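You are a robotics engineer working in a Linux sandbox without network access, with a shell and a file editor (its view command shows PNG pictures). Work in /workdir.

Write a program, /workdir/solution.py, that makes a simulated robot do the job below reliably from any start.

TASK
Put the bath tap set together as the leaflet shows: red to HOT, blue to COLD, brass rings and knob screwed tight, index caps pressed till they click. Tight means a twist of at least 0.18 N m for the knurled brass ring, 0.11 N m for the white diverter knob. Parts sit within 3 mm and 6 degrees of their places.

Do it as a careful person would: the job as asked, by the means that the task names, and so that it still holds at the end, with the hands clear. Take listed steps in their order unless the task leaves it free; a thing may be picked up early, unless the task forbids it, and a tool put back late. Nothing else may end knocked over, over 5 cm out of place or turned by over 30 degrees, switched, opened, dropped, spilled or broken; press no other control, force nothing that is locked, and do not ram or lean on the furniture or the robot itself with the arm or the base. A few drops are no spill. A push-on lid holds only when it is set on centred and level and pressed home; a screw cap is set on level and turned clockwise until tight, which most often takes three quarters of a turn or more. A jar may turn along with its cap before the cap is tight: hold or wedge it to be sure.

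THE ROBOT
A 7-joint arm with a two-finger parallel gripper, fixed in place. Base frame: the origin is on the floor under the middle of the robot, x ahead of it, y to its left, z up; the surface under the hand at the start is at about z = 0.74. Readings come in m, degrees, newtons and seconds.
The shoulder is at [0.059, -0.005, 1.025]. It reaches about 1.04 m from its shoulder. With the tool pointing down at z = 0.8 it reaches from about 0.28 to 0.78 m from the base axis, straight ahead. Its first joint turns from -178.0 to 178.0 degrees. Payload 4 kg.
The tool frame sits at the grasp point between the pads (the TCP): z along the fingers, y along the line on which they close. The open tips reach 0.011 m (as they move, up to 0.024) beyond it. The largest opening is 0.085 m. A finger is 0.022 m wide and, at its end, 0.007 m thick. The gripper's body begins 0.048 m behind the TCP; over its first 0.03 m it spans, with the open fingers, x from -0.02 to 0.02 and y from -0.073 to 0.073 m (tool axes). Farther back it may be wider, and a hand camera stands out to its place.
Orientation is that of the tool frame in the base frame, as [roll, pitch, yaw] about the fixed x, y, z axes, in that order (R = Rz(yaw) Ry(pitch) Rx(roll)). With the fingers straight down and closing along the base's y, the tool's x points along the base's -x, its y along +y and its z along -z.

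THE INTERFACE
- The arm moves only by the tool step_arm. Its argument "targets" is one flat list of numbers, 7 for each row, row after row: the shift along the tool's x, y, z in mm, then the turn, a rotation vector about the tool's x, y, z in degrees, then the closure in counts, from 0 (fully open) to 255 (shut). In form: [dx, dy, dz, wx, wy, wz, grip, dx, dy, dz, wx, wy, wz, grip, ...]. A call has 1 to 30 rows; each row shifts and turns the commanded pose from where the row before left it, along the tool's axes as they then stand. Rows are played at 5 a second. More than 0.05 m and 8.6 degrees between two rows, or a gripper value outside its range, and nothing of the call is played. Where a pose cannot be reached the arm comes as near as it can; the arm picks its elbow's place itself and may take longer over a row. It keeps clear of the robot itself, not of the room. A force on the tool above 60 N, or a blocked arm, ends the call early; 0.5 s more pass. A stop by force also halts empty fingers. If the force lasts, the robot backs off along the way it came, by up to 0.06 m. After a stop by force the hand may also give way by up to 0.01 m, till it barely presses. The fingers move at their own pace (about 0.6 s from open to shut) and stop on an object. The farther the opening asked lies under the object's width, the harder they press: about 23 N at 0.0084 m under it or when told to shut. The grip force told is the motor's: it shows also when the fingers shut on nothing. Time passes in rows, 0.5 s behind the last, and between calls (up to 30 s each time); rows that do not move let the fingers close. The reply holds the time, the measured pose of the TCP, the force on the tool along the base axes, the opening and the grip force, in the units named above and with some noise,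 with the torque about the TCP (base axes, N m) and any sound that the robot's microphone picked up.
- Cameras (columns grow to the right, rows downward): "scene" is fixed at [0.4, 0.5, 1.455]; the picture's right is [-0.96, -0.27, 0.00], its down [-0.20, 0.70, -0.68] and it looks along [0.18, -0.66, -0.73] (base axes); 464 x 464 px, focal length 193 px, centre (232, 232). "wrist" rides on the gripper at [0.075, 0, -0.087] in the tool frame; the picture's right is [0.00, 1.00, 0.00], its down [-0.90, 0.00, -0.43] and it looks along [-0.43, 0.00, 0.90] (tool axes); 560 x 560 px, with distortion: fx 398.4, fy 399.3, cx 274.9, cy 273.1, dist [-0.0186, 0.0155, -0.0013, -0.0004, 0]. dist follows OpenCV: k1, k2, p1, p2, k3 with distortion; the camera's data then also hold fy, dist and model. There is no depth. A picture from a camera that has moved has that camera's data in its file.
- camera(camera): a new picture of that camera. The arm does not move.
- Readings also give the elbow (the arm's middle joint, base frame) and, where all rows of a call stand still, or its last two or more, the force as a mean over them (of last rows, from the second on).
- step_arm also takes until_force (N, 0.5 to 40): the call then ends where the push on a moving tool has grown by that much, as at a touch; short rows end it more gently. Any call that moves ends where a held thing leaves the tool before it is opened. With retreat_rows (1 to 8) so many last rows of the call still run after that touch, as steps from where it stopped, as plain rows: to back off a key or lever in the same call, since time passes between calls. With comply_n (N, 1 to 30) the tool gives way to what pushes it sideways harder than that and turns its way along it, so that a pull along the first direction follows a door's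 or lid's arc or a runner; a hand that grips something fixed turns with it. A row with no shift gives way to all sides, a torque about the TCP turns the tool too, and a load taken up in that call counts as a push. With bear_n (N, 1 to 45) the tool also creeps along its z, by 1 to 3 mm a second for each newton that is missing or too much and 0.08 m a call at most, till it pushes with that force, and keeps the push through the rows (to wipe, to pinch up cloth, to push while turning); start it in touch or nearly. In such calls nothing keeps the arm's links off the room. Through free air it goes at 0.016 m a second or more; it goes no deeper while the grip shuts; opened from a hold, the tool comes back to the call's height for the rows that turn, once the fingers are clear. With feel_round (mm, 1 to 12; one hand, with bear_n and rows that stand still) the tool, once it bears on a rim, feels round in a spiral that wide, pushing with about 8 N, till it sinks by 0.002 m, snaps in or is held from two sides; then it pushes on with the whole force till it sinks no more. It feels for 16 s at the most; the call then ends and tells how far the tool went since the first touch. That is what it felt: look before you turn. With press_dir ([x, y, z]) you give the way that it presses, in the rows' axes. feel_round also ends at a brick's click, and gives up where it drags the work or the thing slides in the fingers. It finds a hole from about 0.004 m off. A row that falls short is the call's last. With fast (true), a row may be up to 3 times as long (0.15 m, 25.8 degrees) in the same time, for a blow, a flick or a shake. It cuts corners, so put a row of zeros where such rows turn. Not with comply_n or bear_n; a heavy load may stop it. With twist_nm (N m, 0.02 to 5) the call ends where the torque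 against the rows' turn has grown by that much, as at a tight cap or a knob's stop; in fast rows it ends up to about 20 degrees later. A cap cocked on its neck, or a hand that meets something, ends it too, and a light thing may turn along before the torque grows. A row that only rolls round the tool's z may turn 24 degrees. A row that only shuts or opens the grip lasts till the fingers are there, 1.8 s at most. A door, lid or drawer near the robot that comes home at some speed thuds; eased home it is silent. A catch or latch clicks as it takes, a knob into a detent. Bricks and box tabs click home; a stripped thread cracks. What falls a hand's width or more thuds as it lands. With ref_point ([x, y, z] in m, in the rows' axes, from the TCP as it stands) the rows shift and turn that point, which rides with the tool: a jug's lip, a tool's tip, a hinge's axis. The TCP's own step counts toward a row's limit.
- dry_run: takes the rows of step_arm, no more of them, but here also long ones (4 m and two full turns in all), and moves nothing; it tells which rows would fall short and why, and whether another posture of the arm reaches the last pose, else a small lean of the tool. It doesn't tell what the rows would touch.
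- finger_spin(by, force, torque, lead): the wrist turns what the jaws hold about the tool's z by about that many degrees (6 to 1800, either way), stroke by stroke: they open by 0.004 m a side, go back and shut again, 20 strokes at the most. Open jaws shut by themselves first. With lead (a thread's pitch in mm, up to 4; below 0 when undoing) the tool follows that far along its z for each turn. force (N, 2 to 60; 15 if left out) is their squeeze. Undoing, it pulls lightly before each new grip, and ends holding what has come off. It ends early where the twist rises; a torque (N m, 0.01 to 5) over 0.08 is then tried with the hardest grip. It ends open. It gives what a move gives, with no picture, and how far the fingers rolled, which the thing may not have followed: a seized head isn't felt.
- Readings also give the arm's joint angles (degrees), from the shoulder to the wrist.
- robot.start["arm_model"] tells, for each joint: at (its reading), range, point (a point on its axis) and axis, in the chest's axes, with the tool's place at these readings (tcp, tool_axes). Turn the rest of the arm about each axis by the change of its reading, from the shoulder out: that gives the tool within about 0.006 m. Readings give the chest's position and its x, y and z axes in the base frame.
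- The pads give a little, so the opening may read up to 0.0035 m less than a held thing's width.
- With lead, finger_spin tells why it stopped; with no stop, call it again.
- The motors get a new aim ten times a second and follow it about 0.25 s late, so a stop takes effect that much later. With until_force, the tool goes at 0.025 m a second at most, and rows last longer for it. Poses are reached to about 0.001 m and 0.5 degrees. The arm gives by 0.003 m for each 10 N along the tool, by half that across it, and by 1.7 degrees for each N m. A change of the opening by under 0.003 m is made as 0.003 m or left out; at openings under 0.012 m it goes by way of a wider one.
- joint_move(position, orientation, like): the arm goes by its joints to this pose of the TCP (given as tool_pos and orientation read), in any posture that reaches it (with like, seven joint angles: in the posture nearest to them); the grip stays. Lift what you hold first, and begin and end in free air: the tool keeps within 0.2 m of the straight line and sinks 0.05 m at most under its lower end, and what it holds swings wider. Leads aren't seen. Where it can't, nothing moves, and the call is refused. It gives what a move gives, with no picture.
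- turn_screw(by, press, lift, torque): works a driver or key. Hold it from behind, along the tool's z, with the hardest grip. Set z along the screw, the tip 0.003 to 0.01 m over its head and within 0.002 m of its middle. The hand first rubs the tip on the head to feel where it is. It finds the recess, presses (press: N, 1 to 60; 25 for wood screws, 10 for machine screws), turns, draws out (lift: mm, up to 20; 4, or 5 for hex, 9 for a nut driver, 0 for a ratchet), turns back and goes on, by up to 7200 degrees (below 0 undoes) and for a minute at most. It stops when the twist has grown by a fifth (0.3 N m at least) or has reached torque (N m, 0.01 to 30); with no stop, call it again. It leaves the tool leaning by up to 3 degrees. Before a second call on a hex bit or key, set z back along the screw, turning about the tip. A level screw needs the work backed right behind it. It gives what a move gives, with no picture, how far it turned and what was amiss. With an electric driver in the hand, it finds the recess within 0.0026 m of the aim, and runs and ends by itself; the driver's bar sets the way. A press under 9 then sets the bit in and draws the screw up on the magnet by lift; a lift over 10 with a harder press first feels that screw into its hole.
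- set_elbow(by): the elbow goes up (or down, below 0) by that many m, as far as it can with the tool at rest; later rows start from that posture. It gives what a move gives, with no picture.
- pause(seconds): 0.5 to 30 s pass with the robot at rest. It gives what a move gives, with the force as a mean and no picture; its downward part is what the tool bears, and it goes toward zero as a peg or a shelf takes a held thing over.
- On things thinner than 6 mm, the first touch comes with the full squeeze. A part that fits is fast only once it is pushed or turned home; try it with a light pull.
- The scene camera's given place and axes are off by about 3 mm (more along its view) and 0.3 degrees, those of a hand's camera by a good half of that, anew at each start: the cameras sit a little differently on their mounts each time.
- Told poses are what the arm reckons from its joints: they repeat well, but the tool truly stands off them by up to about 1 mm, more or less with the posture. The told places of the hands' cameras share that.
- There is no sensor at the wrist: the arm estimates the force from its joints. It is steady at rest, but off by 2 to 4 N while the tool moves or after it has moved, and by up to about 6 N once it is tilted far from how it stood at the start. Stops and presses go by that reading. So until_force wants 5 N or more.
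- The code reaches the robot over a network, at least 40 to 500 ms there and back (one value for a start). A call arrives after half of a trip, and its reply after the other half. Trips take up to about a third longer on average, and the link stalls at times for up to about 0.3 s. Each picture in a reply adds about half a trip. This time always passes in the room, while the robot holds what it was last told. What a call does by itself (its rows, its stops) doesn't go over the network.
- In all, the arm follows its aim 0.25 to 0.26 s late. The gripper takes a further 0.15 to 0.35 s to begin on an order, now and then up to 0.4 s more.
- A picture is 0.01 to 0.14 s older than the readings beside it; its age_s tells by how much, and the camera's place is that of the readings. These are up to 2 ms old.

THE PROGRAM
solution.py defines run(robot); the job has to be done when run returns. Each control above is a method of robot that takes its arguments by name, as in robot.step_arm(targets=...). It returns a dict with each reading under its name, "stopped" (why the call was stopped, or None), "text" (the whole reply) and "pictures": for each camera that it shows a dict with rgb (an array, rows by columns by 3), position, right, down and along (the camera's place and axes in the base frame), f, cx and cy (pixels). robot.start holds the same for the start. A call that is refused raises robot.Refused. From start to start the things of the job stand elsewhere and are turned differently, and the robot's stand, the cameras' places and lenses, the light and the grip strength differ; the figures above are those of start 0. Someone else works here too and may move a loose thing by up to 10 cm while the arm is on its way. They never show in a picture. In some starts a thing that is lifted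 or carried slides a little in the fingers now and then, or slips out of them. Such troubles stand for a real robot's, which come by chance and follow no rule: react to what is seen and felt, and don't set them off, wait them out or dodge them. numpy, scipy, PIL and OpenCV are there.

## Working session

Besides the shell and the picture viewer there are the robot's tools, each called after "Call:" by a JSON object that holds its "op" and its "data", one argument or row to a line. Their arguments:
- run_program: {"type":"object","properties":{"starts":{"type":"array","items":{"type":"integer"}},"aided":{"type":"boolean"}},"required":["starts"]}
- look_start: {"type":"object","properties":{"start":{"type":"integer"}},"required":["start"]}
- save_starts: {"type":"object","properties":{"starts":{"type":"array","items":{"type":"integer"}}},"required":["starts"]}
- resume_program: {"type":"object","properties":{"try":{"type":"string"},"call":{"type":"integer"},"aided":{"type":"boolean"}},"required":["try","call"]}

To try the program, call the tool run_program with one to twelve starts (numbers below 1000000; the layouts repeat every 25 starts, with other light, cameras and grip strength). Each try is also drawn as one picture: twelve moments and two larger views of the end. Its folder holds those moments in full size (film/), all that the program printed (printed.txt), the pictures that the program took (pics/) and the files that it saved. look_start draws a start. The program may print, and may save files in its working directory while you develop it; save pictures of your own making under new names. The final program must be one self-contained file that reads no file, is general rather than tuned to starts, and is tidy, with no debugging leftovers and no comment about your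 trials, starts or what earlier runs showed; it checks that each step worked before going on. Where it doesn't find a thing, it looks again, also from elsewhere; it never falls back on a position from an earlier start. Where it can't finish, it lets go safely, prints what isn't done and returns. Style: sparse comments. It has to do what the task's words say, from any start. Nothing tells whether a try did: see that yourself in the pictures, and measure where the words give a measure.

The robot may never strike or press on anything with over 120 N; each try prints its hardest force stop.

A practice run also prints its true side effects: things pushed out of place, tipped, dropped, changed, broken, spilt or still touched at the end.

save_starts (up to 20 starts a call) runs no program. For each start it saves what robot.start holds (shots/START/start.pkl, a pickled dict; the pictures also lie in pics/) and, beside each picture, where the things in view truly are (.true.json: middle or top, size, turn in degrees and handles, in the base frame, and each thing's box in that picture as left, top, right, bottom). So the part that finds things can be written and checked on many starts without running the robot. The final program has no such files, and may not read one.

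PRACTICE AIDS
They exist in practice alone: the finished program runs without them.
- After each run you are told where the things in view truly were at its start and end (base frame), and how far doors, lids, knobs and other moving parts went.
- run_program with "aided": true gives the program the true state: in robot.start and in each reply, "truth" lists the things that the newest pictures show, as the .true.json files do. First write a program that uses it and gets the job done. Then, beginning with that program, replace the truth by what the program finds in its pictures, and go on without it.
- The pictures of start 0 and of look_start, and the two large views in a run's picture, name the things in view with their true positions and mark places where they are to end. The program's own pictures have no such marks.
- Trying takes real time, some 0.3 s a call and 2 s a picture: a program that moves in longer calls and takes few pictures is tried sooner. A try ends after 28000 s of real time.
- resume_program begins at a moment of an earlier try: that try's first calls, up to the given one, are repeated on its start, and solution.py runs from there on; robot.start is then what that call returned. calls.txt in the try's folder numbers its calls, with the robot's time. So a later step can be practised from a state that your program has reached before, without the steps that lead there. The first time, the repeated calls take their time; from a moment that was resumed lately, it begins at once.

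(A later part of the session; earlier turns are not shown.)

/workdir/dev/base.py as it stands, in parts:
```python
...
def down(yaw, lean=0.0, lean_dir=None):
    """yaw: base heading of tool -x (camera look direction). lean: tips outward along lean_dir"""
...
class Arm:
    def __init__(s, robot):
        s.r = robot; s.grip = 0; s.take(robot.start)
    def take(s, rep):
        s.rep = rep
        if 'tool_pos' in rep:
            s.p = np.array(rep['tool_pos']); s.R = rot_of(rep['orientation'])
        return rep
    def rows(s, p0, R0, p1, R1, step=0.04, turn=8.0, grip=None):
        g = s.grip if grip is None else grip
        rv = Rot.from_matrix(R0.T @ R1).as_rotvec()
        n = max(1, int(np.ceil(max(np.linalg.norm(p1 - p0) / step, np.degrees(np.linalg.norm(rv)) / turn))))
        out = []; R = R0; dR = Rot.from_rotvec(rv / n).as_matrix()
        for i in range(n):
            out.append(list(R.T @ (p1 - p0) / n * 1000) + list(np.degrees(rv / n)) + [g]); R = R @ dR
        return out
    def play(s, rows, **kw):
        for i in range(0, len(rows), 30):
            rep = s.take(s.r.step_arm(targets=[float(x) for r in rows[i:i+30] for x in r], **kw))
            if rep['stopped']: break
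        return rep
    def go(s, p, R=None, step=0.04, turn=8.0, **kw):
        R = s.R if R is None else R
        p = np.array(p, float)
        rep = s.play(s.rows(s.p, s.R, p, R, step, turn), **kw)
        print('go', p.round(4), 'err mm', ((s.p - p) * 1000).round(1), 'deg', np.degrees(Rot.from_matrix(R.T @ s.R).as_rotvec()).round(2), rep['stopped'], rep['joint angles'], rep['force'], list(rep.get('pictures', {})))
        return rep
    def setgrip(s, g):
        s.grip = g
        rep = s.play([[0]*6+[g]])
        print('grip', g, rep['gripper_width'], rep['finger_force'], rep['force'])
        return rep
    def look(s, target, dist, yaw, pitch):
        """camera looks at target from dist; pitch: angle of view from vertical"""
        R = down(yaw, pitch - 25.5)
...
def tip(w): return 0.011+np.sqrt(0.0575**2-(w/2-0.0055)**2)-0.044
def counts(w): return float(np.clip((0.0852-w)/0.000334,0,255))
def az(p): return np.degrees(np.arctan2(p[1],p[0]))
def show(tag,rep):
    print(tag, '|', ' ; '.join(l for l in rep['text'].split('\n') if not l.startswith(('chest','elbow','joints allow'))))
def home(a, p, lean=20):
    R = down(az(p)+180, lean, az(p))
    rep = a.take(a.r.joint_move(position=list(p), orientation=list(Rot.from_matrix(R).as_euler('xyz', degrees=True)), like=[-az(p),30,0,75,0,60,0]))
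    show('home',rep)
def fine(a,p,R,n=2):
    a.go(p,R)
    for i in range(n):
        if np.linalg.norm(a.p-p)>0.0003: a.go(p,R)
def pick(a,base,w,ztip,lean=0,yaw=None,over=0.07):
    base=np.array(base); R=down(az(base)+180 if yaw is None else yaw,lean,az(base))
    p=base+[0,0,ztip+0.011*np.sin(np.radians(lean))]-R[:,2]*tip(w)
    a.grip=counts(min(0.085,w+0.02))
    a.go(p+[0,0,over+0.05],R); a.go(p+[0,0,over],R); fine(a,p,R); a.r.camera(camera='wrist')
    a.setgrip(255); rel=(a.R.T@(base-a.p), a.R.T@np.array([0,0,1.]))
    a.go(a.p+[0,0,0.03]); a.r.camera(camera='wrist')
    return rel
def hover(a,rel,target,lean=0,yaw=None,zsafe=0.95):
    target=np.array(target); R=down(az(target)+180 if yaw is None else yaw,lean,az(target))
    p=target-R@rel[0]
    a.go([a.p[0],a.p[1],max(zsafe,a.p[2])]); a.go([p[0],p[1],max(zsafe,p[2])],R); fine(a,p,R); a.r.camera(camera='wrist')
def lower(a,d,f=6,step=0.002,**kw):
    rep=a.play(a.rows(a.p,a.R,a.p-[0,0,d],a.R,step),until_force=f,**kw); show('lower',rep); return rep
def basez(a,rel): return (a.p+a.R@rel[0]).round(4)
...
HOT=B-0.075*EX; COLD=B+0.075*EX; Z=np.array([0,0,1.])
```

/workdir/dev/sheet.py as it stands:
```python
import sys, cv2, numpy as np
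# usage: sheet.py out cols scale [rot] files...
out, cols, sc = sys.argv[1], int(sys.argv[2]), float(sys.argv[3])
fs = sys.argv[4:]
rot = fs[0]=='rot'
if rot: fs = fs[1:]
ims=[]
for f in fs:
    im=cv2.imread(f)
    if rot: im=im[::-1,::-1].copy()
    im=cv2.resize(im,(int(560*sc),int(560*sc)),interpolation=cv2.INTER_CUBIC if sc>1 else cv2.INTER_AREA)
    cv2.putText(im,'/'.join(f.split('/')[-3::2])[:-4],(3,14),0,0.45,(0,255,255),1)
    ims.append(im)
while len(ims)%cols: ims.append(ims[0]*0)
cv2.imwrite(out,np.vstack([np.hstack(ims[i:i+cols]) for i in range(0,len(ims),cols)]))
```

View /workdir/v/a.png

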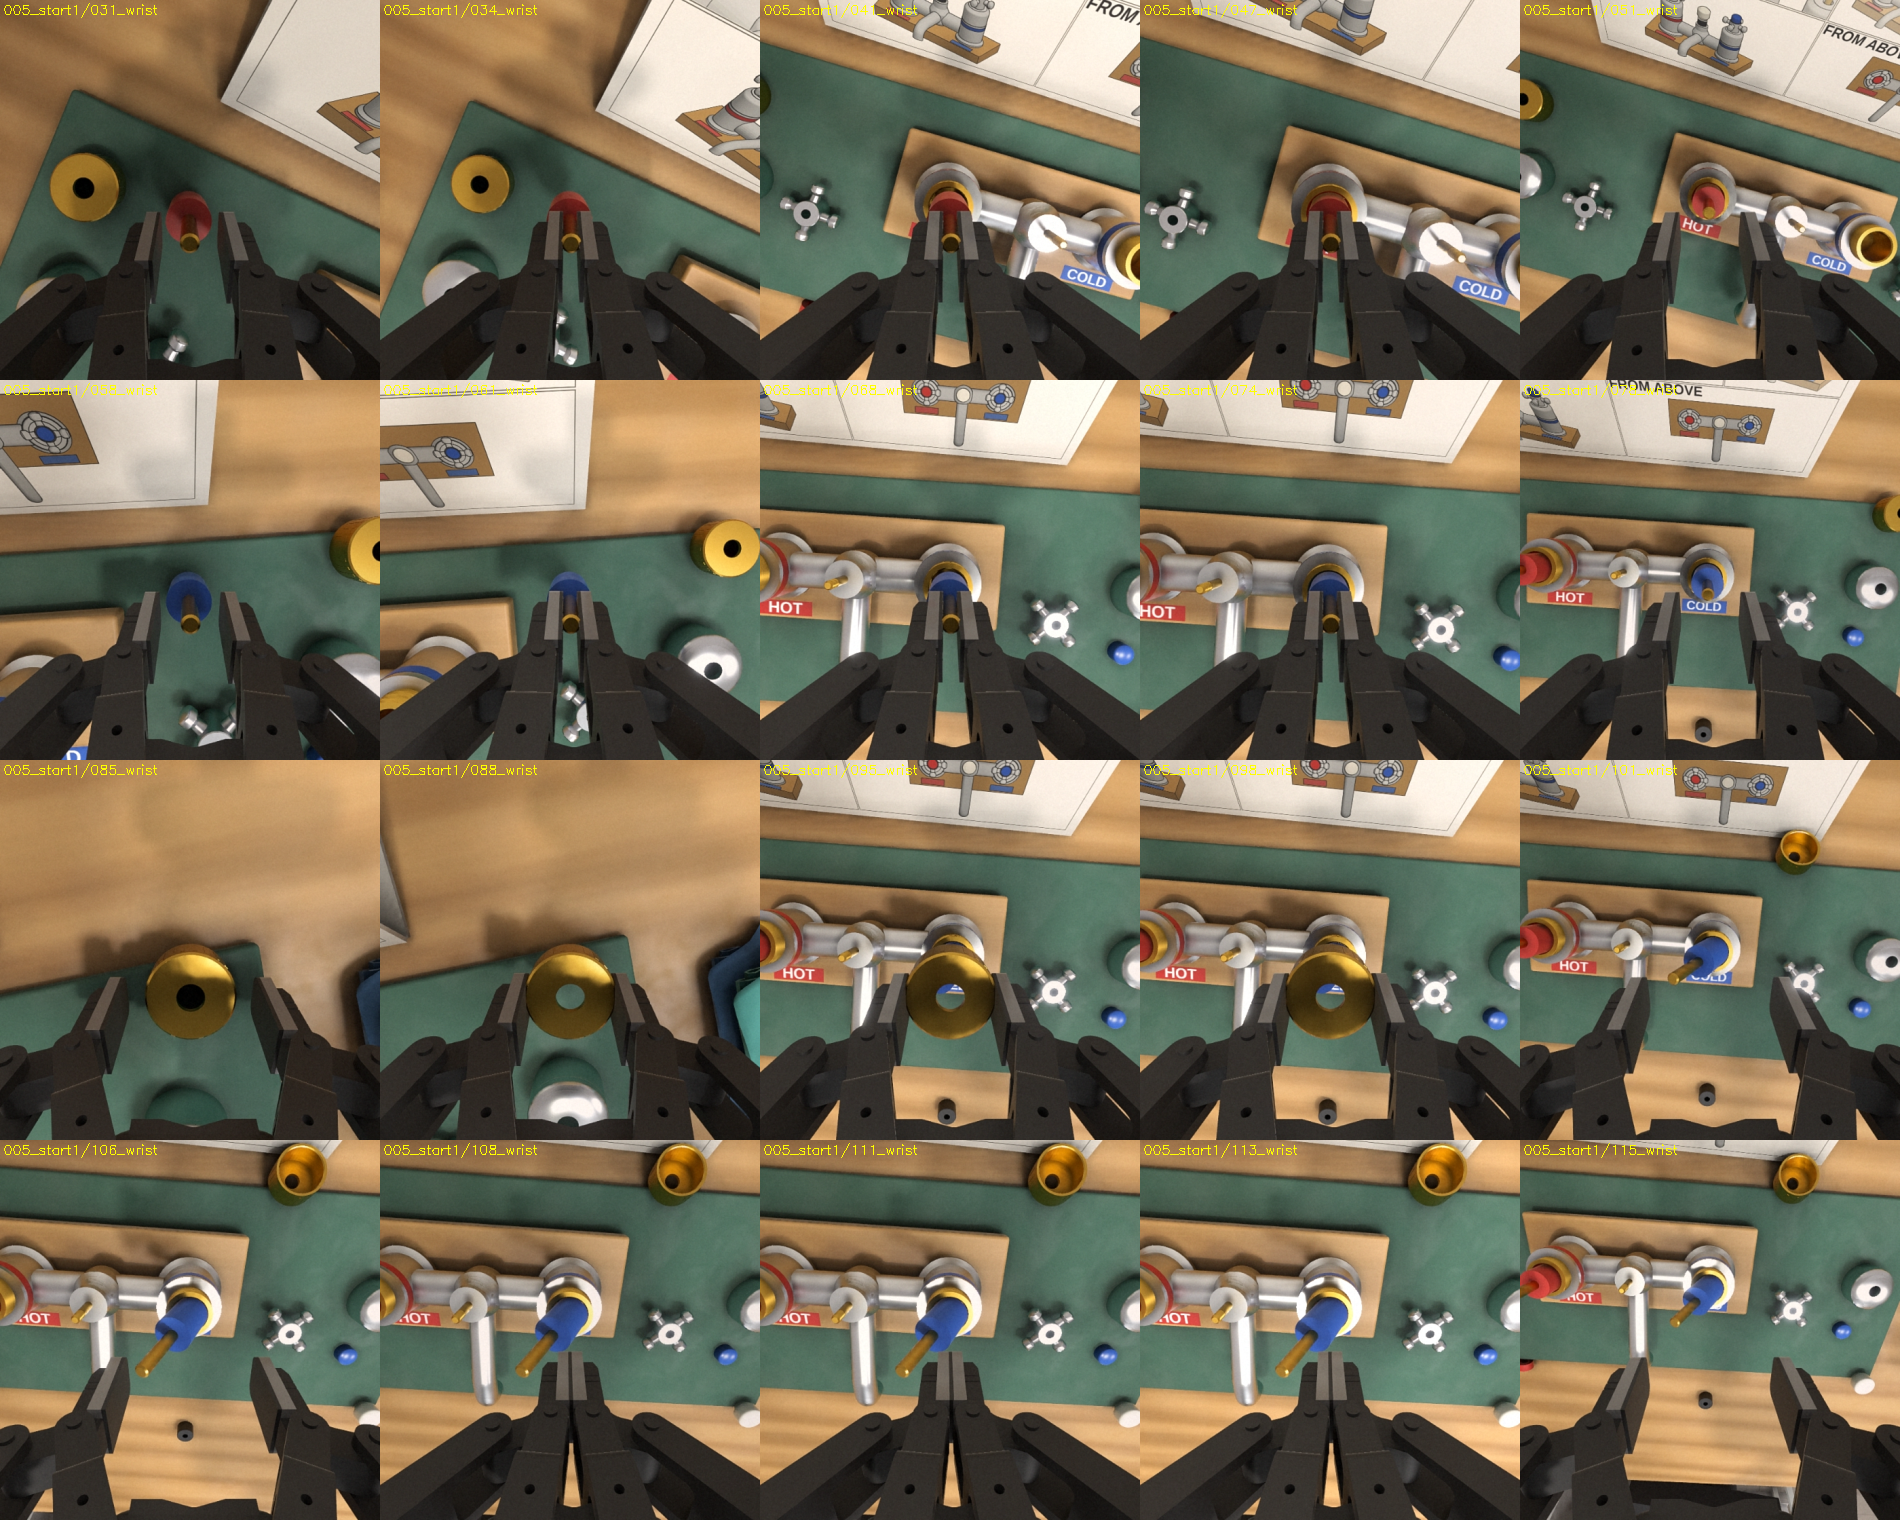

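```bash
cd /workdir; python3 - <<'EOF'
s=open('dev/base.py').read()
a=s.index("    def go(s"); b=s.index("    def setgrip")
s=s[:a]+'''    def go(s, p, R=None, step=0.04, turn=8.0, **kw):
        R = s.cR if R is None else R
        p = np.array(p, float)
        rep = s.play(s.rows(s.cp, s.cR, p, R, step, turn), **kw)
        s.cp, s.cR = p, R
        if rep['stopped']: s.sync()
        elif s.n < 6 and not kw:
            s.n += 1; k = 1/s.n
            s.cp = s.cp + k*(s.p-s.cp); s.cR = Rot.from_rotvec(k*Rot.from_matrix(s.R@s.cR.T).as_rotvec()).as_matrix()@s.cR
        print('go', s.n, 'err', ((s.p - p) * 1000).round(1), np.degrees(Rot.from_matrix(R.T @ s.R).as_rotvec()).round(1), rep['stopped'] or '', rep['force'])
        return rep
    def sync(s): s.cp, s.cR, s.n = s.p.copy(), s.R.copy(), 0
'''+s[b:]
s=s.replace("s.take(robot.start)","s.take(robot.start); s.sync()").replace("    show('home',rep)","    a.sync()")
s=s.replace("""    for i in range(n):
        if np.linalg.norm(a.p-p)>0.0003: a.go(p,R)""","")
s=s.replace("rep=a.play(a.rows(a.p,a.R,a.p-[0,0,d],a.R,step),until_force=f,**kw); show('lower',rep); return rep","rep=a.go(a.cp-[0,0,d],None,step,until_force=f,**kw); show('lower',rep); return rep")
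s=s.replace("if not l.startswith(('chest','elbow','joints allow'))","if not l.startswith(('chest','elbow','joint'))")
s+='''
def bear(a,f,n=10,**kw):
    rep=a.play([[0]*6+[a.grip]]*n,bear_n=f,press_dir=list(a.R.T@-Z),**kw); a.sync(); show('bear %g'%f,rep); return rep
def tr(a,name):
    r=a.r.camera(camera='wrist'); print('   TRUTH',[(t['centre'],t['yaw'],t['tilt'],t['foot_top_z']) for t in r['truth'] if name in t['name']])
def release(a,w,up=0.05):
    a.setgrip(counts(w)); a.sync(); a.go(a.cp+Z*up)
'''
open('dev/base.py','w').write(s)
EOF
cat dev/base.py > solution.py; cat >> solution.py <<'EOF'
def run(robot):
    a = Arm(robot)
    home(a,[0.55,0.25,1.0])
    for base,T in (([0.6525,0.4825,0.75],HOT),([0.7386,0.1002,0.75],COLD)):
        rel=pick(a,base,0.008,0.042,20)
        hover(a,rel,T+Z*0.090,20)
        lower(a,0.04); print('base',basez(a,rel))
        for f in (5,10,15,20,30):
            bear(a,f); print('base',basez(a,rel))
        tr(a,'cartridge')
        a.go(a.p+Z*0.0); release(a,0.03); tr(a,'cartridge')
    rel=pick(a,[0.7797,-0.0108,0.75],0.041,0.004,15)
    hover(a,rel,COLD+Z*0.14,15,zsafe=0.93)
    lower(a,0.075); print('base',basez(a,rel)); tr(a,'ring')
    zb=basez(a,rel)[2]
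    release(a,0.06,0.03); tr(a,'ring')
    R=down(az(COLD)+180); p=np.array([COLD[0],COLD[1],zb+0.008+tip(0.041)])
    a.go(p+Z*0.03,R); fine(a,p,R); robot.camera(camera='wrist')
    for i in range(3):
        rep=a.take(robot.finger_spin(by=720,force=20,torque=0.25,lead=1.5)); show('spin',rep); tr(a,'ring')
    a.sync(); a.go(a.p+Z*0.06); robot.camera(camera='wrist')
EOF
```

```text
(no output)
```

Call:
{"op": "run_program", "data": {
  "starts": [1],
  "aided": true
}}

```text
start 1: the program ran to its end; ended at 263 s after 72 calls; force stops 0; side effects: none; picture: runs/006_start1/film.png
truly, at the start (base frame, m): bath tap body middle [0.609, 0.246, 0.802], turned -79.0 degrees; red tap cartridge middle [0.652, 0.483, 0.788], turned 40.0 degrees; chrome shroud middle [0.556, 0.511, 0.765], turned -79.0 degrees; cross handle middle [0.558, 0.436, 0.762], turned -84.0 degrees; blue tap cartridge middle [0.739, 0.1, 0.788], turned -25.0 degrees; chrome shroud middle [0.694, -0.008, 0.765], turned 28.0 degrees; cross handle middle [0.645, 0.07, 0.762], turned -34.0 degrees; black diverter collar middle [0.462, 0.13, 0.748], turned -118.0 degrees; knurled brass ring middle [0.629, 0.542, 0.761], turned 78.0 degrees; red index cap middle [0.458, 0.399, 0.75], turned -84.0 degrees; knurled brass ring middle [0.78, -0.011, 0.761], turned 39.0 degrees; blue index cap middle [0.63, -0.011, 0.756], turned -123.0 degrees; white diverter knob middle [0.564, -0.075, 0.762], turned 53.0 degrees; green work board middle [0.619, 0.248, 0.745], turned -79.0 degrees
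truly, at the end (base frame, m): bath tap body middle [0.61, 0.247, 0.802], turned -79.0 degrees; red tap cartridge middle [0.635, 0.327, 0.847], turned 38.0 degrees; chrome shroud middle [0.556, 0.511, 0.765], turned -79.0 degrees; cross handle middle [0.558, 0.436, 0.762], turned -84.0 degrees; blue tap cartridge middle [0.664, 0.181, 0.846], turned 42.0 degrees; chrome shroud middle [0.694, -0.008, 0.765], turned 28.0 degrees; cross handle middle [0.645, 0.07, 0.762], turned -34.0 degrees; black diverter collar middle [0.462, 0.13, 0.748], turned -118.0 degrees; knurled brass ring middle [0.629, 0.542, 0.761], turned 78.0 degrees; red index cap middle [0.458, 0.399, 0.75], turned -84.0 degrees; knurled brass ring middle [0.664, 0.181, 0.842], turned 65.0 degrees; white diverter knob middle [0.564, -0.075, 0.762], turned 53.0 degrees; green work board middle [0.619, 0.249, 0.745], turned -79.0 degrees; tap leaflet middle [0.855, 0.318, 0.873], turned -80.0 degrees; folded pyjama top middle [0.706, -0.208, 0.771], turned -77.0 degrees; folded pyjama top middle [0.715, -0.202, 0.75], turned -80.0 degrees
0, 0.1, 0.9]
go 6 err [ 0.   0.6 -0.5] [ 0.  -0.1  0.1]  [1.9, -0.2, 0.5]
go 6 err [-0.  -0.3 -0.3] [-0.3 -0.1  0.1]  [0.7, -1.8, -0.8]
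go 6 err [ 0.1  0.6 -0.5] [-0.1 -0.2  0.1]  [1.1, -1.2, 0.4]
go 0 err [ 0.6  0.9 50.2] [-0.1 -0.2  0.1] stopped in row 16: the force on the tool changed by as much as was asked; the commanded pose now lies on the row's line, as far along as the tool got [1.1, -1.0, 1.0]
lower | time_s: 84.6 ; tool_pos: [0.658, 0.1802, 0.8935] ; orientation: [179.9, -14.8, 15.1] ; force: [1.1, -1.0, 1.0] ; ft_torque: [0.12, 0.03, 0.22] ; gripper_width: 0.0396 ; finger_force: 28.4 ; stopped in row 16: the force on the tool changed by as much as was asked; the commanded pose now lies on the row's line, as far along as the tool got
base [0.6636 0.1816 0.8652]
   TRUTH [([0.629, 0.542, 0.761], 78.0, 0, [0.75, 0.772]), ([0.664, 0.182, 0.877], 60.0, 5, [0.863, 0.89])]
grip 75.44910179640719 0.06 0.0 [1.3, -0.6, 1.7]
go 1 err [ 0.  -0.5  0.5] [0.  0.1 0. ]  [0.8, -2.2, -0.5]
   TRUTH [([0.629, 0.542, 0.761], 78.0, 0, [0.75, 0.772]), ([0.664, 0.181, 0.842], 65.0, 0, [0.831, 0.853])]
go 2 err [-0.4 -0.1 -0.3] [ 0.1 -0.  -0.3]  [-0.6, -1.1, 0.8]
go 3 err [-0.4 -0.5 -0.3] [ 0.1 -0.  -0.3]  [-0.8, -1.3, -0.2]
spin | time_s: 147.6 ; tool_pos: [0.6632, 0.1806, 0.8949] ; orientation: [-179.6, -0.4, 14.9] ; force: [-1.9, -1.3, -0.2] ; mean force: [-1.61, -1.52, 0.57] ; ft_torque: [0.24, -0.36, 0.09] ; gripper_width: 0.0136 ; finger_force: 0.1 ; fingers rolled: 720.0 ; strokes: 6
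   TRUTH [([0.629, 0.542, 0.761], 78.0, 0, [0.75, 0.772]), ([0.664, 0.181, 0.842], 65.0, 0, [0.831, 0.853])]
spin | time_s: 205.5 ; tool_pos: [0.6636, 0.1802, 0.8959] ; orientation: [-179.5, 0.1, 14.9] ; force: [-0.6, -1.1, -0.4] ; mean force: [-0.61, -1.08, -0.46] ; ft_torque: [0.08, -0.17, 0.06] ; gripper_width: 0.0136 ; finger_force: 0.1 ; fingers rolled: 720.0 ; strokes: 6
   TRUTH [([0.629, 0.542, 0.761], 78.0, 0, [0.75, 0.772]), ([0.664, 0.181, 0.842], 65.0, 0, [0.831, 0.853])]
spin | time_s: 261.0 ; tool_pos: [0.6632, 0.1799, 0.8954] ; orientation: [179.9, 1.0, -91.0] ; force: [-1.2, -1.6, 0.7] ; mean force: [-1.11, -1.48, 0.66] ; ft_torque: [0.31, -0.25, -0.03] ; gripper_width: 0.0136 ; finger_force: 0.1 ; fingers rolled: 631.0 ; strokes: 6 ; stopped: it turns too hard, or the strokes slip, at about 0.08 N m
   TRUTH [([0.629, 0.542, 0.761], 78.0, 0, [0.75, 0.772]), ([0.664, 0.181, 0.842], 65.0, 0, [0.831, 0.853])]
go 1 err [ 0.3 -0.1  0.2] [0.1 0.  0. ]  [-0.1, -0.7, 1.3]
```

```bash
cd /workdir; R=$(ls -d runs/* | tail -1); cut -c1-520 $R/printed.txt | head -90;  python3 dev/sheet.py v/a.png 5 0.68 $(ls $R/pics/*wrist.png | tail -n 10)
```

```text
go 1 err [-0.8  0.6  0.4] [ 0.  -0.2  0.2]  [1.0, -2.0, -0.2]
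go 2 err [ 1.1 -0.1  0.6] [-0.   0.3 -0.2]  [1.2, -0.8, 1.1]
go 3 err [1.1 0.9 0.3] [ 0.1  0.4 -0.2]  [1.4, -1.5, 1.2]
grip 255 0.008 29.8 [1.4, -1.6, -0.5]
go 4 err [ 0.2  0.1 -0.8] [ 0.1  0.2 -0.1]  [0.7, -2.1, -0.8]
go 5 err [-0.2 -0.1 -0.8] [-0.1  0.1 -0.1]  [1.2, -1.6, 1.3]
go 6 err [-0.3 -0.6 -0.4] [ 0.3 -0.2  0.1]  [1.2, -0.2, 0.3]
go 6 err [ 0.4  0.3 -0.7] [0.2 0.1 0.1]  [1.2, -1.9, 0.0]
go 0 err [-0.  -0.1 31.4] [0.2 0.  0.1] stopped in row 6: the force on the tool changed by as much as was asked; the commanded pose now lies on the row's line, as far along as the tool got [1.4, -1.0, -0.5]
lower | time_s: 22.5 ; tool_pos: [0.6274, 0.3243, 0.8998] ; orientation: [-179.8, -20.0, 27.3] ; force: [1.4, -1.0, -0.5] ; ft_torque: [0.08, 0.1, 0.28] ; gripper_width: 0.008 ; finger_force: 30.3 ; stopped in row 6: the force on the tool changed by as much as was asked; the commanded pose now lies on the row's line, as far along as the tool got
base [0.6334 0.3279 0.8314]
bear 5 | time_s: 25.1 ; tool_pos: [0.6272, 0.3243, 0.8956] ; orientation: [-179.8, -20.2, 27.3] ; force: [0.1, -0.8, 3.6] ; mean force: [0.45, -1.05, 3.06] ; ft_torque: [0.09, -0.1, 0.23] ; gripper_width: 0.008 ; finger_force: 29.6
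base [0.6334 0.328  0.8272]
bear 10 | time_s: 27.7 ; tool_pos: [0.6274, 0.3241, 0.8816] ; orientation: [-179.8, -20.2, 27.3] ; force: [0.6, -3.5, 4.6] ; mean force: [0.14, -3.03, 4.81] ; ft_torque: [0.42, 0.21, 0.35] ; gripper_width: 0.008 ; finger_force: 30.0
base [0.6336 0.3278 0.8132]
bear 15 | time_s: 30.2 ; tool_pos: [0.6275, 0.3244, 0.8763] ; orientation: [-179.8, -20.4, 27.3] ; force: [-2.5, -3.6, 13.9] ; mean force: [-1.93, -3.46, 11.96] ; ft_torque: [0.12, 0.29, 0.29] ; gripper_width: 0.008 ; finger_force: 29.6
base [0.6339 0.3283 0.8079]
bear 20 | time_s: 32.8 ; tool_pos: [0.6277, 0.3245, 0.8763] ; orientation: [-179.8, -20.6, 27.2] ; force: [-4.3, -4.5, 19.2] ; mean force: [-4.29, -4.75, 18.94] ; ft_torque: [0.1, 0.32, 0.27] ; gripper_width: 0.008 ; finger_force: 29.9
base [0.6343 0.3285 0.8079]
bear 30 | time_s: 35.4 ; tool_pos: [0.628, 0.3247, 0.8761] ; orientation: [-179.9, -21.3, 27.2] ; force: [-8.5, -7.6, 29.5] ; mean force: [-7.9, -7.13, 28.28] ; ft_torque: [0.18, 0.17, 0.27] ; gripper_width: 0.008 ; finger_force: 29.9
base [0.6354 0.3289 0.8078]
   TRUTH [([0.635, 0.328, 0.846], 36.0, 0, [0.808, 0.884]), ([0.739, 0.1, 0.788], -25.0, 0, [0.75, 0.826])]
go 1 err [0.  0.1 0. ] [ 0.   0.1 -0. ]  [-8.3, -7.6, 29.3]
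grip 165.2694610778443 0.0297 0.0 [0.6, -1.5, 1.7]
go 1 err [ -0.3  -0.4 -21.3] [ 0.1 -1.   0.1]  [1.5, -0.3, 0.0]
   TRUTH [([0.634, 0.328, 0.846], 36.0, 0, [0.808, 0.884]), ([0.739, 0.1, 0.788], -25.0, 0, [0.75, 0.826])]
go 2 err [0.9 0.3 1. ] [-0.1  0.  -0.4]  [1.5, -0.7, 1.3]
go 3 err [ 0.4  0.5 -0.4] [-0.2  0.  -0.3]  [1.0, -0.9, 1.6]
go 4 err [0.1 0.5 0.6] [-0.2  0.1 -0.4]  [1.5, -0.2, 0.7]
grip 255 0.008 29.7 [0.6, -0.5, 1.2]
go 5 err [0.2 0.2 0.6] [-0.  -0.   0.2]  [0.8, -1.4, -1.2]
go 6 err [ 0.4  0.  -0.2] [ 0.  -0.2  0.2]  [2.7, -1.4, 0.7]
go 6 err [0.3 0.3 0.6] [-0.1  0.2  0.3]  [1.0, -1.6, 0.7]
go 6 err [0.8 0.5 0.2] [-0.   0.2  0.3]  [0.1, -1.3, 2.3]
go 0 err [ 0.2  0.1 25.6] [-0.1  0.1  0.4] stopped in row 11: the force on the tool changed by as much as was asked; the commanded pose now lies on the row's line, as far along as the tool got [2.6, -0.9, 1.2]
lower | time_s: 52.4 ; tool_pos: [0.655, 0.1786, 0.8948] ; orientation: [-179.9, -20.1, 14.8] ; force: [2.6, -0.9, 1.2] ; ft_torque: [0.2, 0.18, 0.22] ; gripper_width: 0.008 ; finger_force: 30.2 ; stopped in row 11: the force on the tool changed by as much as was asked; the commanded pose now lies on the row's line, as far along as the tool got
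base [0.6634 0.1809 0.8256]
bear 5 | time_s: 55.0 ; tool_pos: [0.655, 0.1786, 0.8948] ; orientation: [-179.9, -20.1, 14.9] ; force: [1.9, -1.1, 5.3] ; mean force: [1.39, -1.3, 4.58] ; ft_torque: [0.18, 0.22, 0.22] ; gripper_width: 0.008 ; finger_force: 30.2
base [0.6634 0.1809 0.8256]
bear 10 | time_s: 57.6 ; tool_pos: [0.6552, 0.1784, 0.8875] ; orientation: [-179.9, -20.2, 14.8] ; force: [0.7, -1.7, 6.3] ; mean force: [0.79, -1.39, 6.72] ; ft_torque: [0.31, 0.11, 0.25] ; gripper_width: 0.008 ; finger_force: 29.7
base [0.6637 0.1807 0.8183]
bear 15 | time_s: 60.2 ; tool_pos: [0.6553, 0.1786, 0.8769] ; orientation: [-179.9, -20.5, 14.9] ; force: [-0.1, -1.4, 14.3] ; mean force: [-0.08, -1.46, 10.57] ; ft_torque: [0.15, 0.17, 0.24] ; gripper_width: 0.008 ; finger_force: 30.1
base [0.6642 0.181  0.8078]
bear 20 | time_s: 62.8 ; tool_pos: [0.6553, 0.1786, 0.8769] ; orientation: [180.0, -20.7, 14.9] ; force: [-2.9, -2.6, 19.6] ; mean force: [-2.54, -2.38, 19.09] ; ft_torque: [0.16, 0.16, 0.24] ; gripper_width: 0.008 ; finger_force: 29.8
base [0.6644 0.181  0.8078]
bear 30 | time_s: 65.4 ; tool_pos: [0.6563, 0.1789, 0.877] ; orientation: [180.0, -21.3, 14.9] ; force: [-7.6, -3.7, 29.2] ; mean force: [-6.98, -3.75, 28.51] ; ft_torque: [0.12, 0.09, 0.2] ; gripper_width: 0.008 ; finger_force: 29.3
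base [0.6661 0.1815 0.808 ]
   TRUTH [([0.635, 0.327, 0.847], 38.0, 3, [0.808, 0.885]), ([0.664, 0.181, 0.846], -18.0, 1, [0.808, 0.884])]
go 1 err [0.1 0.  0. ] [0. 0. 0.]  [-7.6, -3.9, 29.3]
grip 165.2694610778443 0.0297 0.0 [2.5, -1.2, 1.9]
go 1 err [ -1.    0.  -19.5] [-0.1 -1.  -0. ]  [1.3, -1.6, 0.7]
   TRUTH [([0.635, 0.327, 0.847], 38.0, 3, [0.808, 0.885]), ([0.664, 0.181, 0.846], -18.0, 1, [0.808, 0.884])]
go 2 err [1.4 0.5 0. ] [ 0.3 -0.1 -0.2]  [0.1, -1.4, 1.5]
go 3 err [ 0.7 -0.3  0.2] [ 0.2 -0.  -0.2]  [1.2, -1.9, 0.8]
go 4 err [-0.3 -0.1 -0.8] [ 0.2 -0.  -0.2]  [1.3, -0.3, 1.7]
grip 255 0.0405 29.6 [1.7, -0.7, 1.5]
go 5 err [0.7 0.4 0.1] [0.  0.  0.1]  [1.0, 0.1, 0.9]
go 6 err [ 0.   0.6 -0.5] [ 0.  -0.1  0.1]  [1.9, -0.2, 0.5]
go 6 err [-0.  -0.3 -0.3] [-0.3 -0.1  0.1]  [0.7, -1.8, -0.8]
go 6 err [ 0.1  0.6 -0.5] [-0.1 -0.2  0.1]  [1.1, -1.2, 0.4]
go 0 err [ 0.6  0.9 50.2] [-0.1 -0.2  0.1] stopped in row 16: the force on the tool changed by as much as was asked; the commanded pose now lies on the row's line, as far along as the tool got [1.1, -1.0, 1.0]
lower | time_s: 84.6 ; tool_pos: [0.658, 0.1802, 0.8935] ; orientation: [179.9, -14.8, 15.1] ; force: [1.1, -1.0, 1.0] ; ft_torque: [0.12, 0.03, 0.22] ; gripper_width: 0.0396 ; finger_force: 28.4 ; stopped in row 16: the force on the tool changed by as much as was asked; the commanded pose now lies on the row's line, as far along as the tool got
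base [0.6636 0.1816 0.8652]
   TRUTH [([0.629, 0.542, 0.761], 78.0, 0, [0.75, 0.772]), ([0.664, 0.182, 0.877], 60.0, 5, [0.863, 0.89])]
grip 75.44910179640719 0.06 0.0 [1.3, -0.6, 1.7]
go 1 err [ 0.  -0.5  0.5] [0.  0.1 0. ]  [0.8, -2.2, -0.5]
   TRUTH [([0.629, 0.542, 0.761], 78.0, 0, [0.75, 0.772]), ([0.664, 0.181, 0.842], 65.0, 0, [0.831, 0.853])]
go 2 err [-0.4 -0.1 -0.3] [ 0.1 -0.  -0.3]  [-0.6, -1.1, 0.8]
go 3 err [-0.4 -0.5 -0.3] [ 0.1 -0.  -0.3]  [-0.8, -1.3, -0.2]
spin | time_s: 147.6 ; tool_pos: [0.6632, 0.1806, 0.8949] ; orientation: [-179.6, -0.4, 14.9] ; force: [-1.9, -1.3, -0.2] ; mean force: [-1.61, -1.52, 0.57] ; ft_torque: [0.24, -0.36, 0.09] ; gripper_width: 0.0136 ; finger_force: 0.1 ; fingers rolled: 720.0 ; strokes: 6
   TRUTH [([0.629, 0.542, 0.761], 78.0, 0, [0.75, 0.772]), ([0.664, 0.181, 0.842], 65.0, 0, [0.831, 0.853])]
spin | time_s: 205.5 ; tool_pos: [0.6636, 0.1802, 0.8959] ; orientation: [-179.5, 0.1, 14.9] ; force: [-0.6, -1.1, -0.4] ; mean force: [-0.61, -1.08, -0.46] ; ft_torque: [0.08, -0.17, 0.06] ; gripper_width: 0.0136 ; finger_force: 0.1 ; fingers rolled: 720.0 ; strokes: 6
   TRUTH [([0.629, 0.542, 0.761], 78.0, 0, [0.75, 0.772]), ([0.664, 0.181, 0.842], 65.0, 0, [0.831, 0.853])]
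spin | time_s: 261.0 ; tool_pos: [0.6632, 0.1799, 0.8954] ; orientation: [179.9, 1.0, -91.0] ; force: [-1.2, -1.6, 0.7] ; mean force: [-1.11, -1.48, 0.66] ; ft_torque: [0.31, -0.25, -0.03] ; gripper_width: 0.0136 ; finger_force: 0.1 ; fingers rolled: 631.0 ; strokes: 6 ; stopped: it turns too hard, or the strokes slip, at about 0.08 N m
   TRUTH [([0.629, 0.542, 0.761], 78.0, 0, [0.75, 0.772]), ([0.664, 0.181, 0.842], 65.0, 0, [0.831, 0.853])]
go 1 err [ 0.3 -0.1  0.2] [0.1 0.  0. ]  [-0.1, -0.7, 1.3]
```

View /workdir/v/a.png

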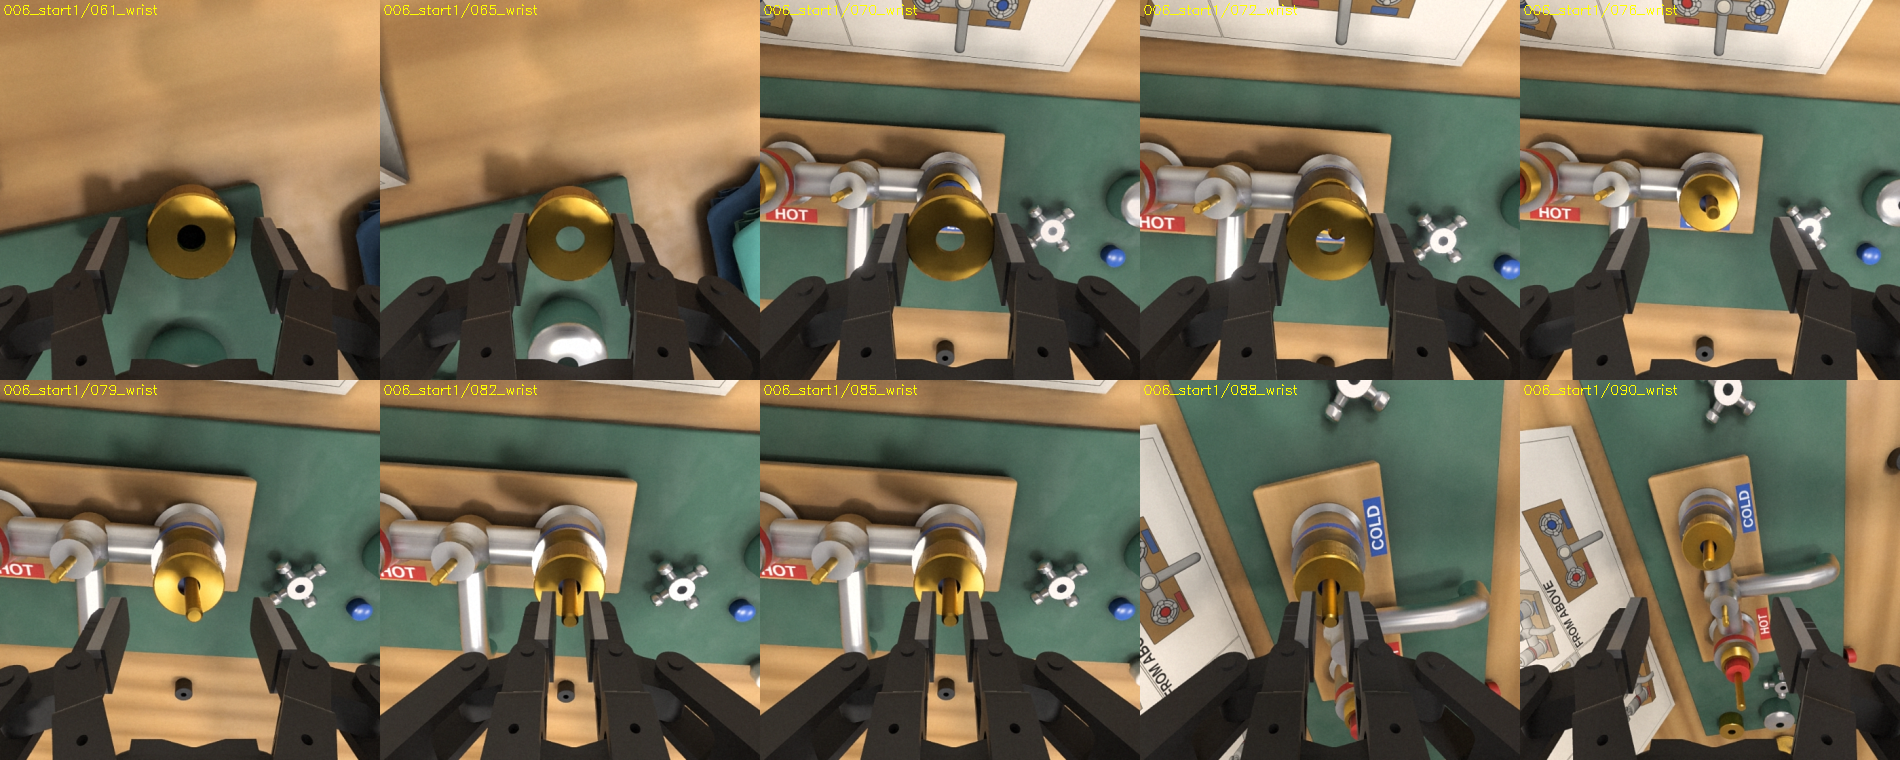

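```bash
cd /workdir; sed -n 60,68p runs/006_start1/calls.txt; cat dev/base.py > solution.py; cat >> solution.py <<'EOF'
def run(robot):
    a = Arm(robot); a.grip=counts(0.06)
    C=np.array([0.6638,0.1812,0.75])
    R=down(az(COLD)+180); p=np.array([C[0],C[1],0.831+0.008+tip(0.041)])
    a.go(p+Z*0.03,R); fine(a,p,R); robot.camera(camera='wrist')
    for i in range(8):
        rep=a.take(robot.finger_spin(by=240,force=20,torque=0.25,lead=2)); show('spin',rep); tr(a,'ring')
        if rep['stopped']: break
    for i in range(2):
        rep=a.take(robot.finger_spin(by=120,force=20,torque=0.25,lead=2)); show('spin',rep); tr(a,'ring')
    a.sync(); a.go(a.p+Z*0.06); robot.camera(camera='wrist')
EOF
```

```text
60 86.9 s step_arm
61 87.0 s camera
62 88.2 s step_arm
63 89.1 s step_arm
64 89.2 s camera
65 147.6 s finger_spin
66 147.7 s camera
67 205.5 s finger_spin
68 205.6 s camera
```

Call:
{"op": "resume_program", "data": {
  "try": "006_start1",
  "call": 61,
  "aided": true
}}

```text
start 1: the program ran to its end; ended at 271 s after 23 calls; force stops 0; side effects: none; picture: runs/007_start1/film.png
truly, at the start (base frame, m): bath tap body middle [0.609, 0.246, 0.802], turned -79.0 degrees; red tap cartridge middle [0.652, 0.483, 0.788], turned 40.0 degrees; chrome shroud middle [0.556, 0.511, 0.765], turned -79.0 degrees; cross handle middle [0.558, 0.436, 0.762], turned -84.0 degrees; blue tap cartridge middle [0.739, 0.1, 0.788], turned -25.0 degrees; chrome shroud middle [0.694, -0.008, 0.765], turned 28.0 degrees; cross handle middle [0.645, 0.07, 0.762], turned -34.0 degrees; black diverter collar middle [0.462, 0.13, 0.748], turned -118.0 degrees; knurled brass ring middle [0.629, 0.542, 0.761], turned 78.0 degrees; red index cap middle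 [0.458, 0.399, 0.75], turned -84.0 degrees; knurled brass ring middle [0.78, -0.011, 0.761], turned 39.0 degrees; blue index cap middle [0.63, -0.011, 0.756], turned -123.0 degrees; white diverter knob middle [0.564, -0.075, 0.762], turned 53.0 degrees; green work board middle [0.619, 0.248, 0.745], turned -79.0 degrees
truly, at the end (base frame, m): bath tap body middle [0.61, 0.247, 0.802], turned -79.0 degrees; red tap cartridge middle [0.635, 0.327, 0.847], turned 38.0 degrees; chrome shroud middle [0.556, 0.511, 0.765], turned -79.0 degrees; cross handle middle [0.558, 0.436, 0.762], turned -84.0 degrees; blue tap cartridge middle [0.664, 0.181, 0.846], turned -19.0 degrees; chrome shroud middle [0.694, -0.008, 0.765], turned 28.0 degrees; cross handle middle [0.645, 0.07, 0.762], turned -34.0 degrees; black diverter collar middle [0.462, 0.13, 0.748], turned -118.0 degrees; knurled brass ring middle [0.629, 0.542, 0.761], turned 78.0 degrees; red index cap middle [0.458, 0.399, 0.75], turned -84.0 degrees; knurled brass ring middle [0.664, 0.181, 0.836], turned 51.0 degrees; blue index cap middle [0.631, -0.011, 0.756], turned -123.0 degrees; white diverter knob middle [0.564, -0.075, 0.762], turned 53.0 degrees; green work board middle [0.619, 0.249, 0.745], turned -79.0 degrees; tap leaflet middle [0.855, 0.318, 0.873], turned -80.0 degrees; folded pyjama top middle [0.706, -0.208, 0.771], turned -77.0 degrees
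]
spin | time_s: 181.5 ; tool_pos: [0.6635, 0.1804, 0.8567] ; orientation: [-178.8, 0.3, -45.2] ; force: [-1.3, -1.9, -0.2] ; mean force: [-1.22, -1.74, -0.21] ; ft_torque: [0.26, -0.21, 0.1] ; gripper_width: 0.06 ; finger_force: 0.1 ; fingers rolled: 240.0 ; strokes: 3
   TRUTH [([0.629, 0.542, 0.761], 78.0, 0, [0.75, 0.772]), ([0.664, 0.181, 0.838], -180.0, 0, [0.827, 0.849])]
spin | time_s: 202.8 ; tool_pos: [0.6632, 0.1803, 0.856] ; orientation: [-178.8, 1.5, -105.4] ; force: [0.1, -1.1, -0.3] ; mean force: [-0.03, -1.21, -0.09] ; ft_torque: [0.13, -0.02, 0.07] ; gripper_width: 0.06 ; finger_force: 0.1 ; fingers rolled: 240.0 ; strokes: 3
   TRUTH [([0.629, 0.542, 0.761], 78.0, 0, [0.75, 0.772]), ([0.664, 0.181, 0.837], -61.0, 0, [0.826, 0.848])]
spin | time_s: 223.2 ; tool_pos: [0.6632, 0.1813, 0.855] ; orientation: [179.8, 1.7, -165.0] ; force: [-0.6, -0.3, 0.6] ; mean force: [-0.37, -0.64, 0.44] ; ft_torque: [0.16, -0.16, -0.02] ; gripper_width: 0.06 ; finger_force: 0.1 ; fingers rolled: 240.0 ; strokes: 2
   TRUTH [([0.629, 0.542, 0.761], 78.0, 0, [0.75, 0.772]), ([0.664, 0.181, 0.836], 60.0, 0, [0.825, 0.847])]
spin | time_s: 245.0 ; tool_pos: [0.6634, 0.1809, 0.8549] ; orientation: [-179.9, -1.9, 7.5] ; force: [0.6, -1.4, 0.4] ; mean force: [0.54, -1.44, 0.29] ; ft_torque: [0.24, -0.04, 0.13] ; gripper_width: 0.06 ; finger_force: 0.0 ; fingers rolled: 2.0 ; strokes: 2 ; stopped: the twist at the wrist rose to the torque asked for
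   TRUTH [([0.629, 0.542, 0.761], 78.0, 0, [0.75, 0.772]), ([0.664, 0.181, 0.836], 52.0, 0, [0.825, 0.847])]
spin | time_s: 258.0 ; tool_pos: [0.6633, 0.1808, 0.855] ; orientation: [-179.8, -1.8, 7.3] ; force: [-0.3, -1.2, 1.4] ; mean force: [-0.27, -1.0, 1.13] ; ft_torque: [0.17, -0.17, 0.03] ; gripper_width: 0.06 ; finger_force: 0.1 ; fingers rolled: 0.0 ; strokes: 2 ; stopped: the twist at the wrist rose to the torque asked for
   TRUTH [([0.629, 0.542, 0.761], 78.0, 0, [0.75, 0.772]), ([0.664, 0.181, 0.836], 52.0, 0, [0.825, 0.847])]
spin | time_s: 270.2 ; tool_pos: [0.6633, 0.1809, 0.8551] ; orientation: [-179.9, -1.8, 6.6] ; force: [0.0, -1.1, 1.1] ; mean force: [-0.1, -0.96, 0.97] ; ft_torque: [0.21, -0.08, 0.11] ; gripper_width: 0.06 ; finger_force: 0.1 ; fingers rolled: 0.0 ; strokes: 2 ; stopped: the twist at the wrist rose to the torque asked for
   TRUTH [([0.629, 0.542, 0.761], 78.0, 0, [0.75, 0.772]), ([0.664, 0.181, 0.836], 51.0, 0, [0.825, 0.847])]
go 1 err [-0.4 -0.1  0.1] [0. 0. 0.]  [-1.2, -0.5, -0.5]
```

```bash
cd /workdir; R=$(ls -d runs/* | tail -1); echo $R; cut -c1-620 $R/printed.txt | head -8
```

```text
runs/007_start1
go 1 err [-0.5  0.7 -0.3] [-0.2  0.1 -0.2]  [-0.5, 0.1, 1.4]
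go 2 err [ 0.5 -0.7 -0.3] [ 0.3  0.2 -0.1]  [0.4, -1.3, 1.5]
spin | time_s: 109.8 ; tool_pos: [0.6637, 0.1804, 0.8593] ; orientation: [-179.8, 0.0, -45.1] ; force: [0.2, -0.2, 0.2] ; mean force: [0.31, -0.22, 0.43] ; ft_torque: [0.09, -0.09, 0.02] ; gripper_width: 0.0605 ; finger_force: 0.1 ; fingers rolled: 240.0 ; strokes: 3
   TRUTH [([0.629, 0.542, 0.761], 78.0, 0, [0.75, 0.772]), ([0.664, 0.181, 0.841], -176.0, 0, [0.83, 0.852])]
spin | time_s: 130.8 ; tool_pos: [0.6634, 0.1809, 0.8589] ; orientation: [-179.9, 0.3, -105.0] ; force: [-0.8, -1.8, 1.3] ; mean force: [-0.87, -1.65, 1.31] ; ft_torque: [0.27, -0.21, 0.09] ; gripper_width: 0.0605 ; finger_force: 0.1 ; fingers rolled: 240.0 ; strokes: 3
   TRUTH [([0.629, 0.542, 0.761], 78.0, 0, [0.75, 0.772]), ([0.664, 0.181, 0.84], -58.0, 0, [0.829, 0.851])]
spin | time_s: 160.9 ; tool_pos: [0.6629, 0.1807, 0.8576] ; orientation: [-179.5, -0.6, 14.6] ; force: [-0.3, -0.5, 0.7] ; mean force: [-0.51, -0.64, 0.62] ; ft_torque: [0.17, -0.17, -0.05] ; gripper_width: 0.06 ; finger_force: 0.2 ; fingers rolled: 240.0 ; strokes: 3
   TRUTH [([0.629, 0.542, 0.761], 78.0, 0, [0.75, 0.772]), ([0.664, 0.181, 0.839], 61.0, 0, [0.828, 0.85])]
```

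```bash
cd /workdir; tail -3 runs/007_start1/calls.txt; cat dev/base.py > solution.py; cat >> solution.py <<'EOF'
def run(robot):
    a = Arm(robot); a.grip=counts(0.06)
    C=np.array([0.6636,0.1810,0.75]); M=B+[0.0005,0.0004,0]
    a.go(a.cp+Z*0.04,down(195))
    def put(rel,T,d,name,fs=(4,8),**kw):
        lower(a,d); print('base',basez(a,rel))
        for f in fs: bear(a,f,**kw); print('base',basez(a,rel)); tr(a,name)
    rel=pick(a,[0.6937,-0.0078,0.75],0.048,0.008,0)
    hover(a,rel,C+Z*0.14,0,zsafe=0.93); put(rel,C,0.075,'shroud',(4,8),feel_round=4)
    show('open',a.setgrip(counts(0.065))); show('pause',a.take(robot.pause(seconds=1))); a.sync(); a.go(a.cp+Z*0.05); tr(a,'shroud'); a.go(a.cp+Z*0.03)
    a.go([0.5,0.14,0.95])
    rel=pick(a,[0.4622,0.1299,0.74],0.022,0.003,0)
    hover(a,rel,M+Z*0.11,0,zsafe=0.93); put(rel,M,0.04,'collar',(4,8),feel_round=3)
    release(a,0.035); tr(a,'collar'); a.go(a.cp+Z*0.06); a.go([0.56,-0.07,0.96])
    rel=pick(a,[0.5634,-0.0748,0.75],0.028,0.006,0)
    hover(a,rel,M+Z*0.11,0,zsafe=0.94); put(rel,M,0.02,'knob',(4,),feel_round=3)
    for i in range(12):
        rep=a.take(robot.finger_spin(by=360,force=15,torque=0.17,lead=1)); show('spin',rep); tr(a,'knob')
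        if rep['stopped']: break
    a.sync(); a.grip=counts(0.04); a.go(a.cp+Z*0.07); a.go(a.cp,down(195)); tr(a,'knob'); a.go([0.64,0.07,0.95],down(180-33.66+45))
    rel=pick(a,[0.6446,0.07,0.75],0.046,0.008,0,yaw=180-33.66+45)
    hover(a,rel,C+Z*0.14,0,yaw=180-78.64+90+45,zsafe=0.94); put(rel,C,0.04,'handle',(4,8,12),feel_round=3)
    release(a,0.065); tr(a,'handle'); a.go(a.cp+Z*0.03); a.go([0.63,-0.01,0.96],down(180))
    rel=pick(a,[0.6302,-0.0113,0.75],0.021,0.003,0)
    hover(a,rel,C+Z*0.14,0,zsafe=0.94); put(rel,C,0.02,'blue index',(4,8,12,16,20,25,30))
    show('open',a.setgrip(counts(0.035))); show('pause',a.take(robot.pause(seconds=1))); a.sync(); a.go(a.cp+Z*0.05); tr(a,'blue index')
EOF
```

```text
82 270.2 s camera
83 271.3 s step_arm
84 271.4 s camera
```

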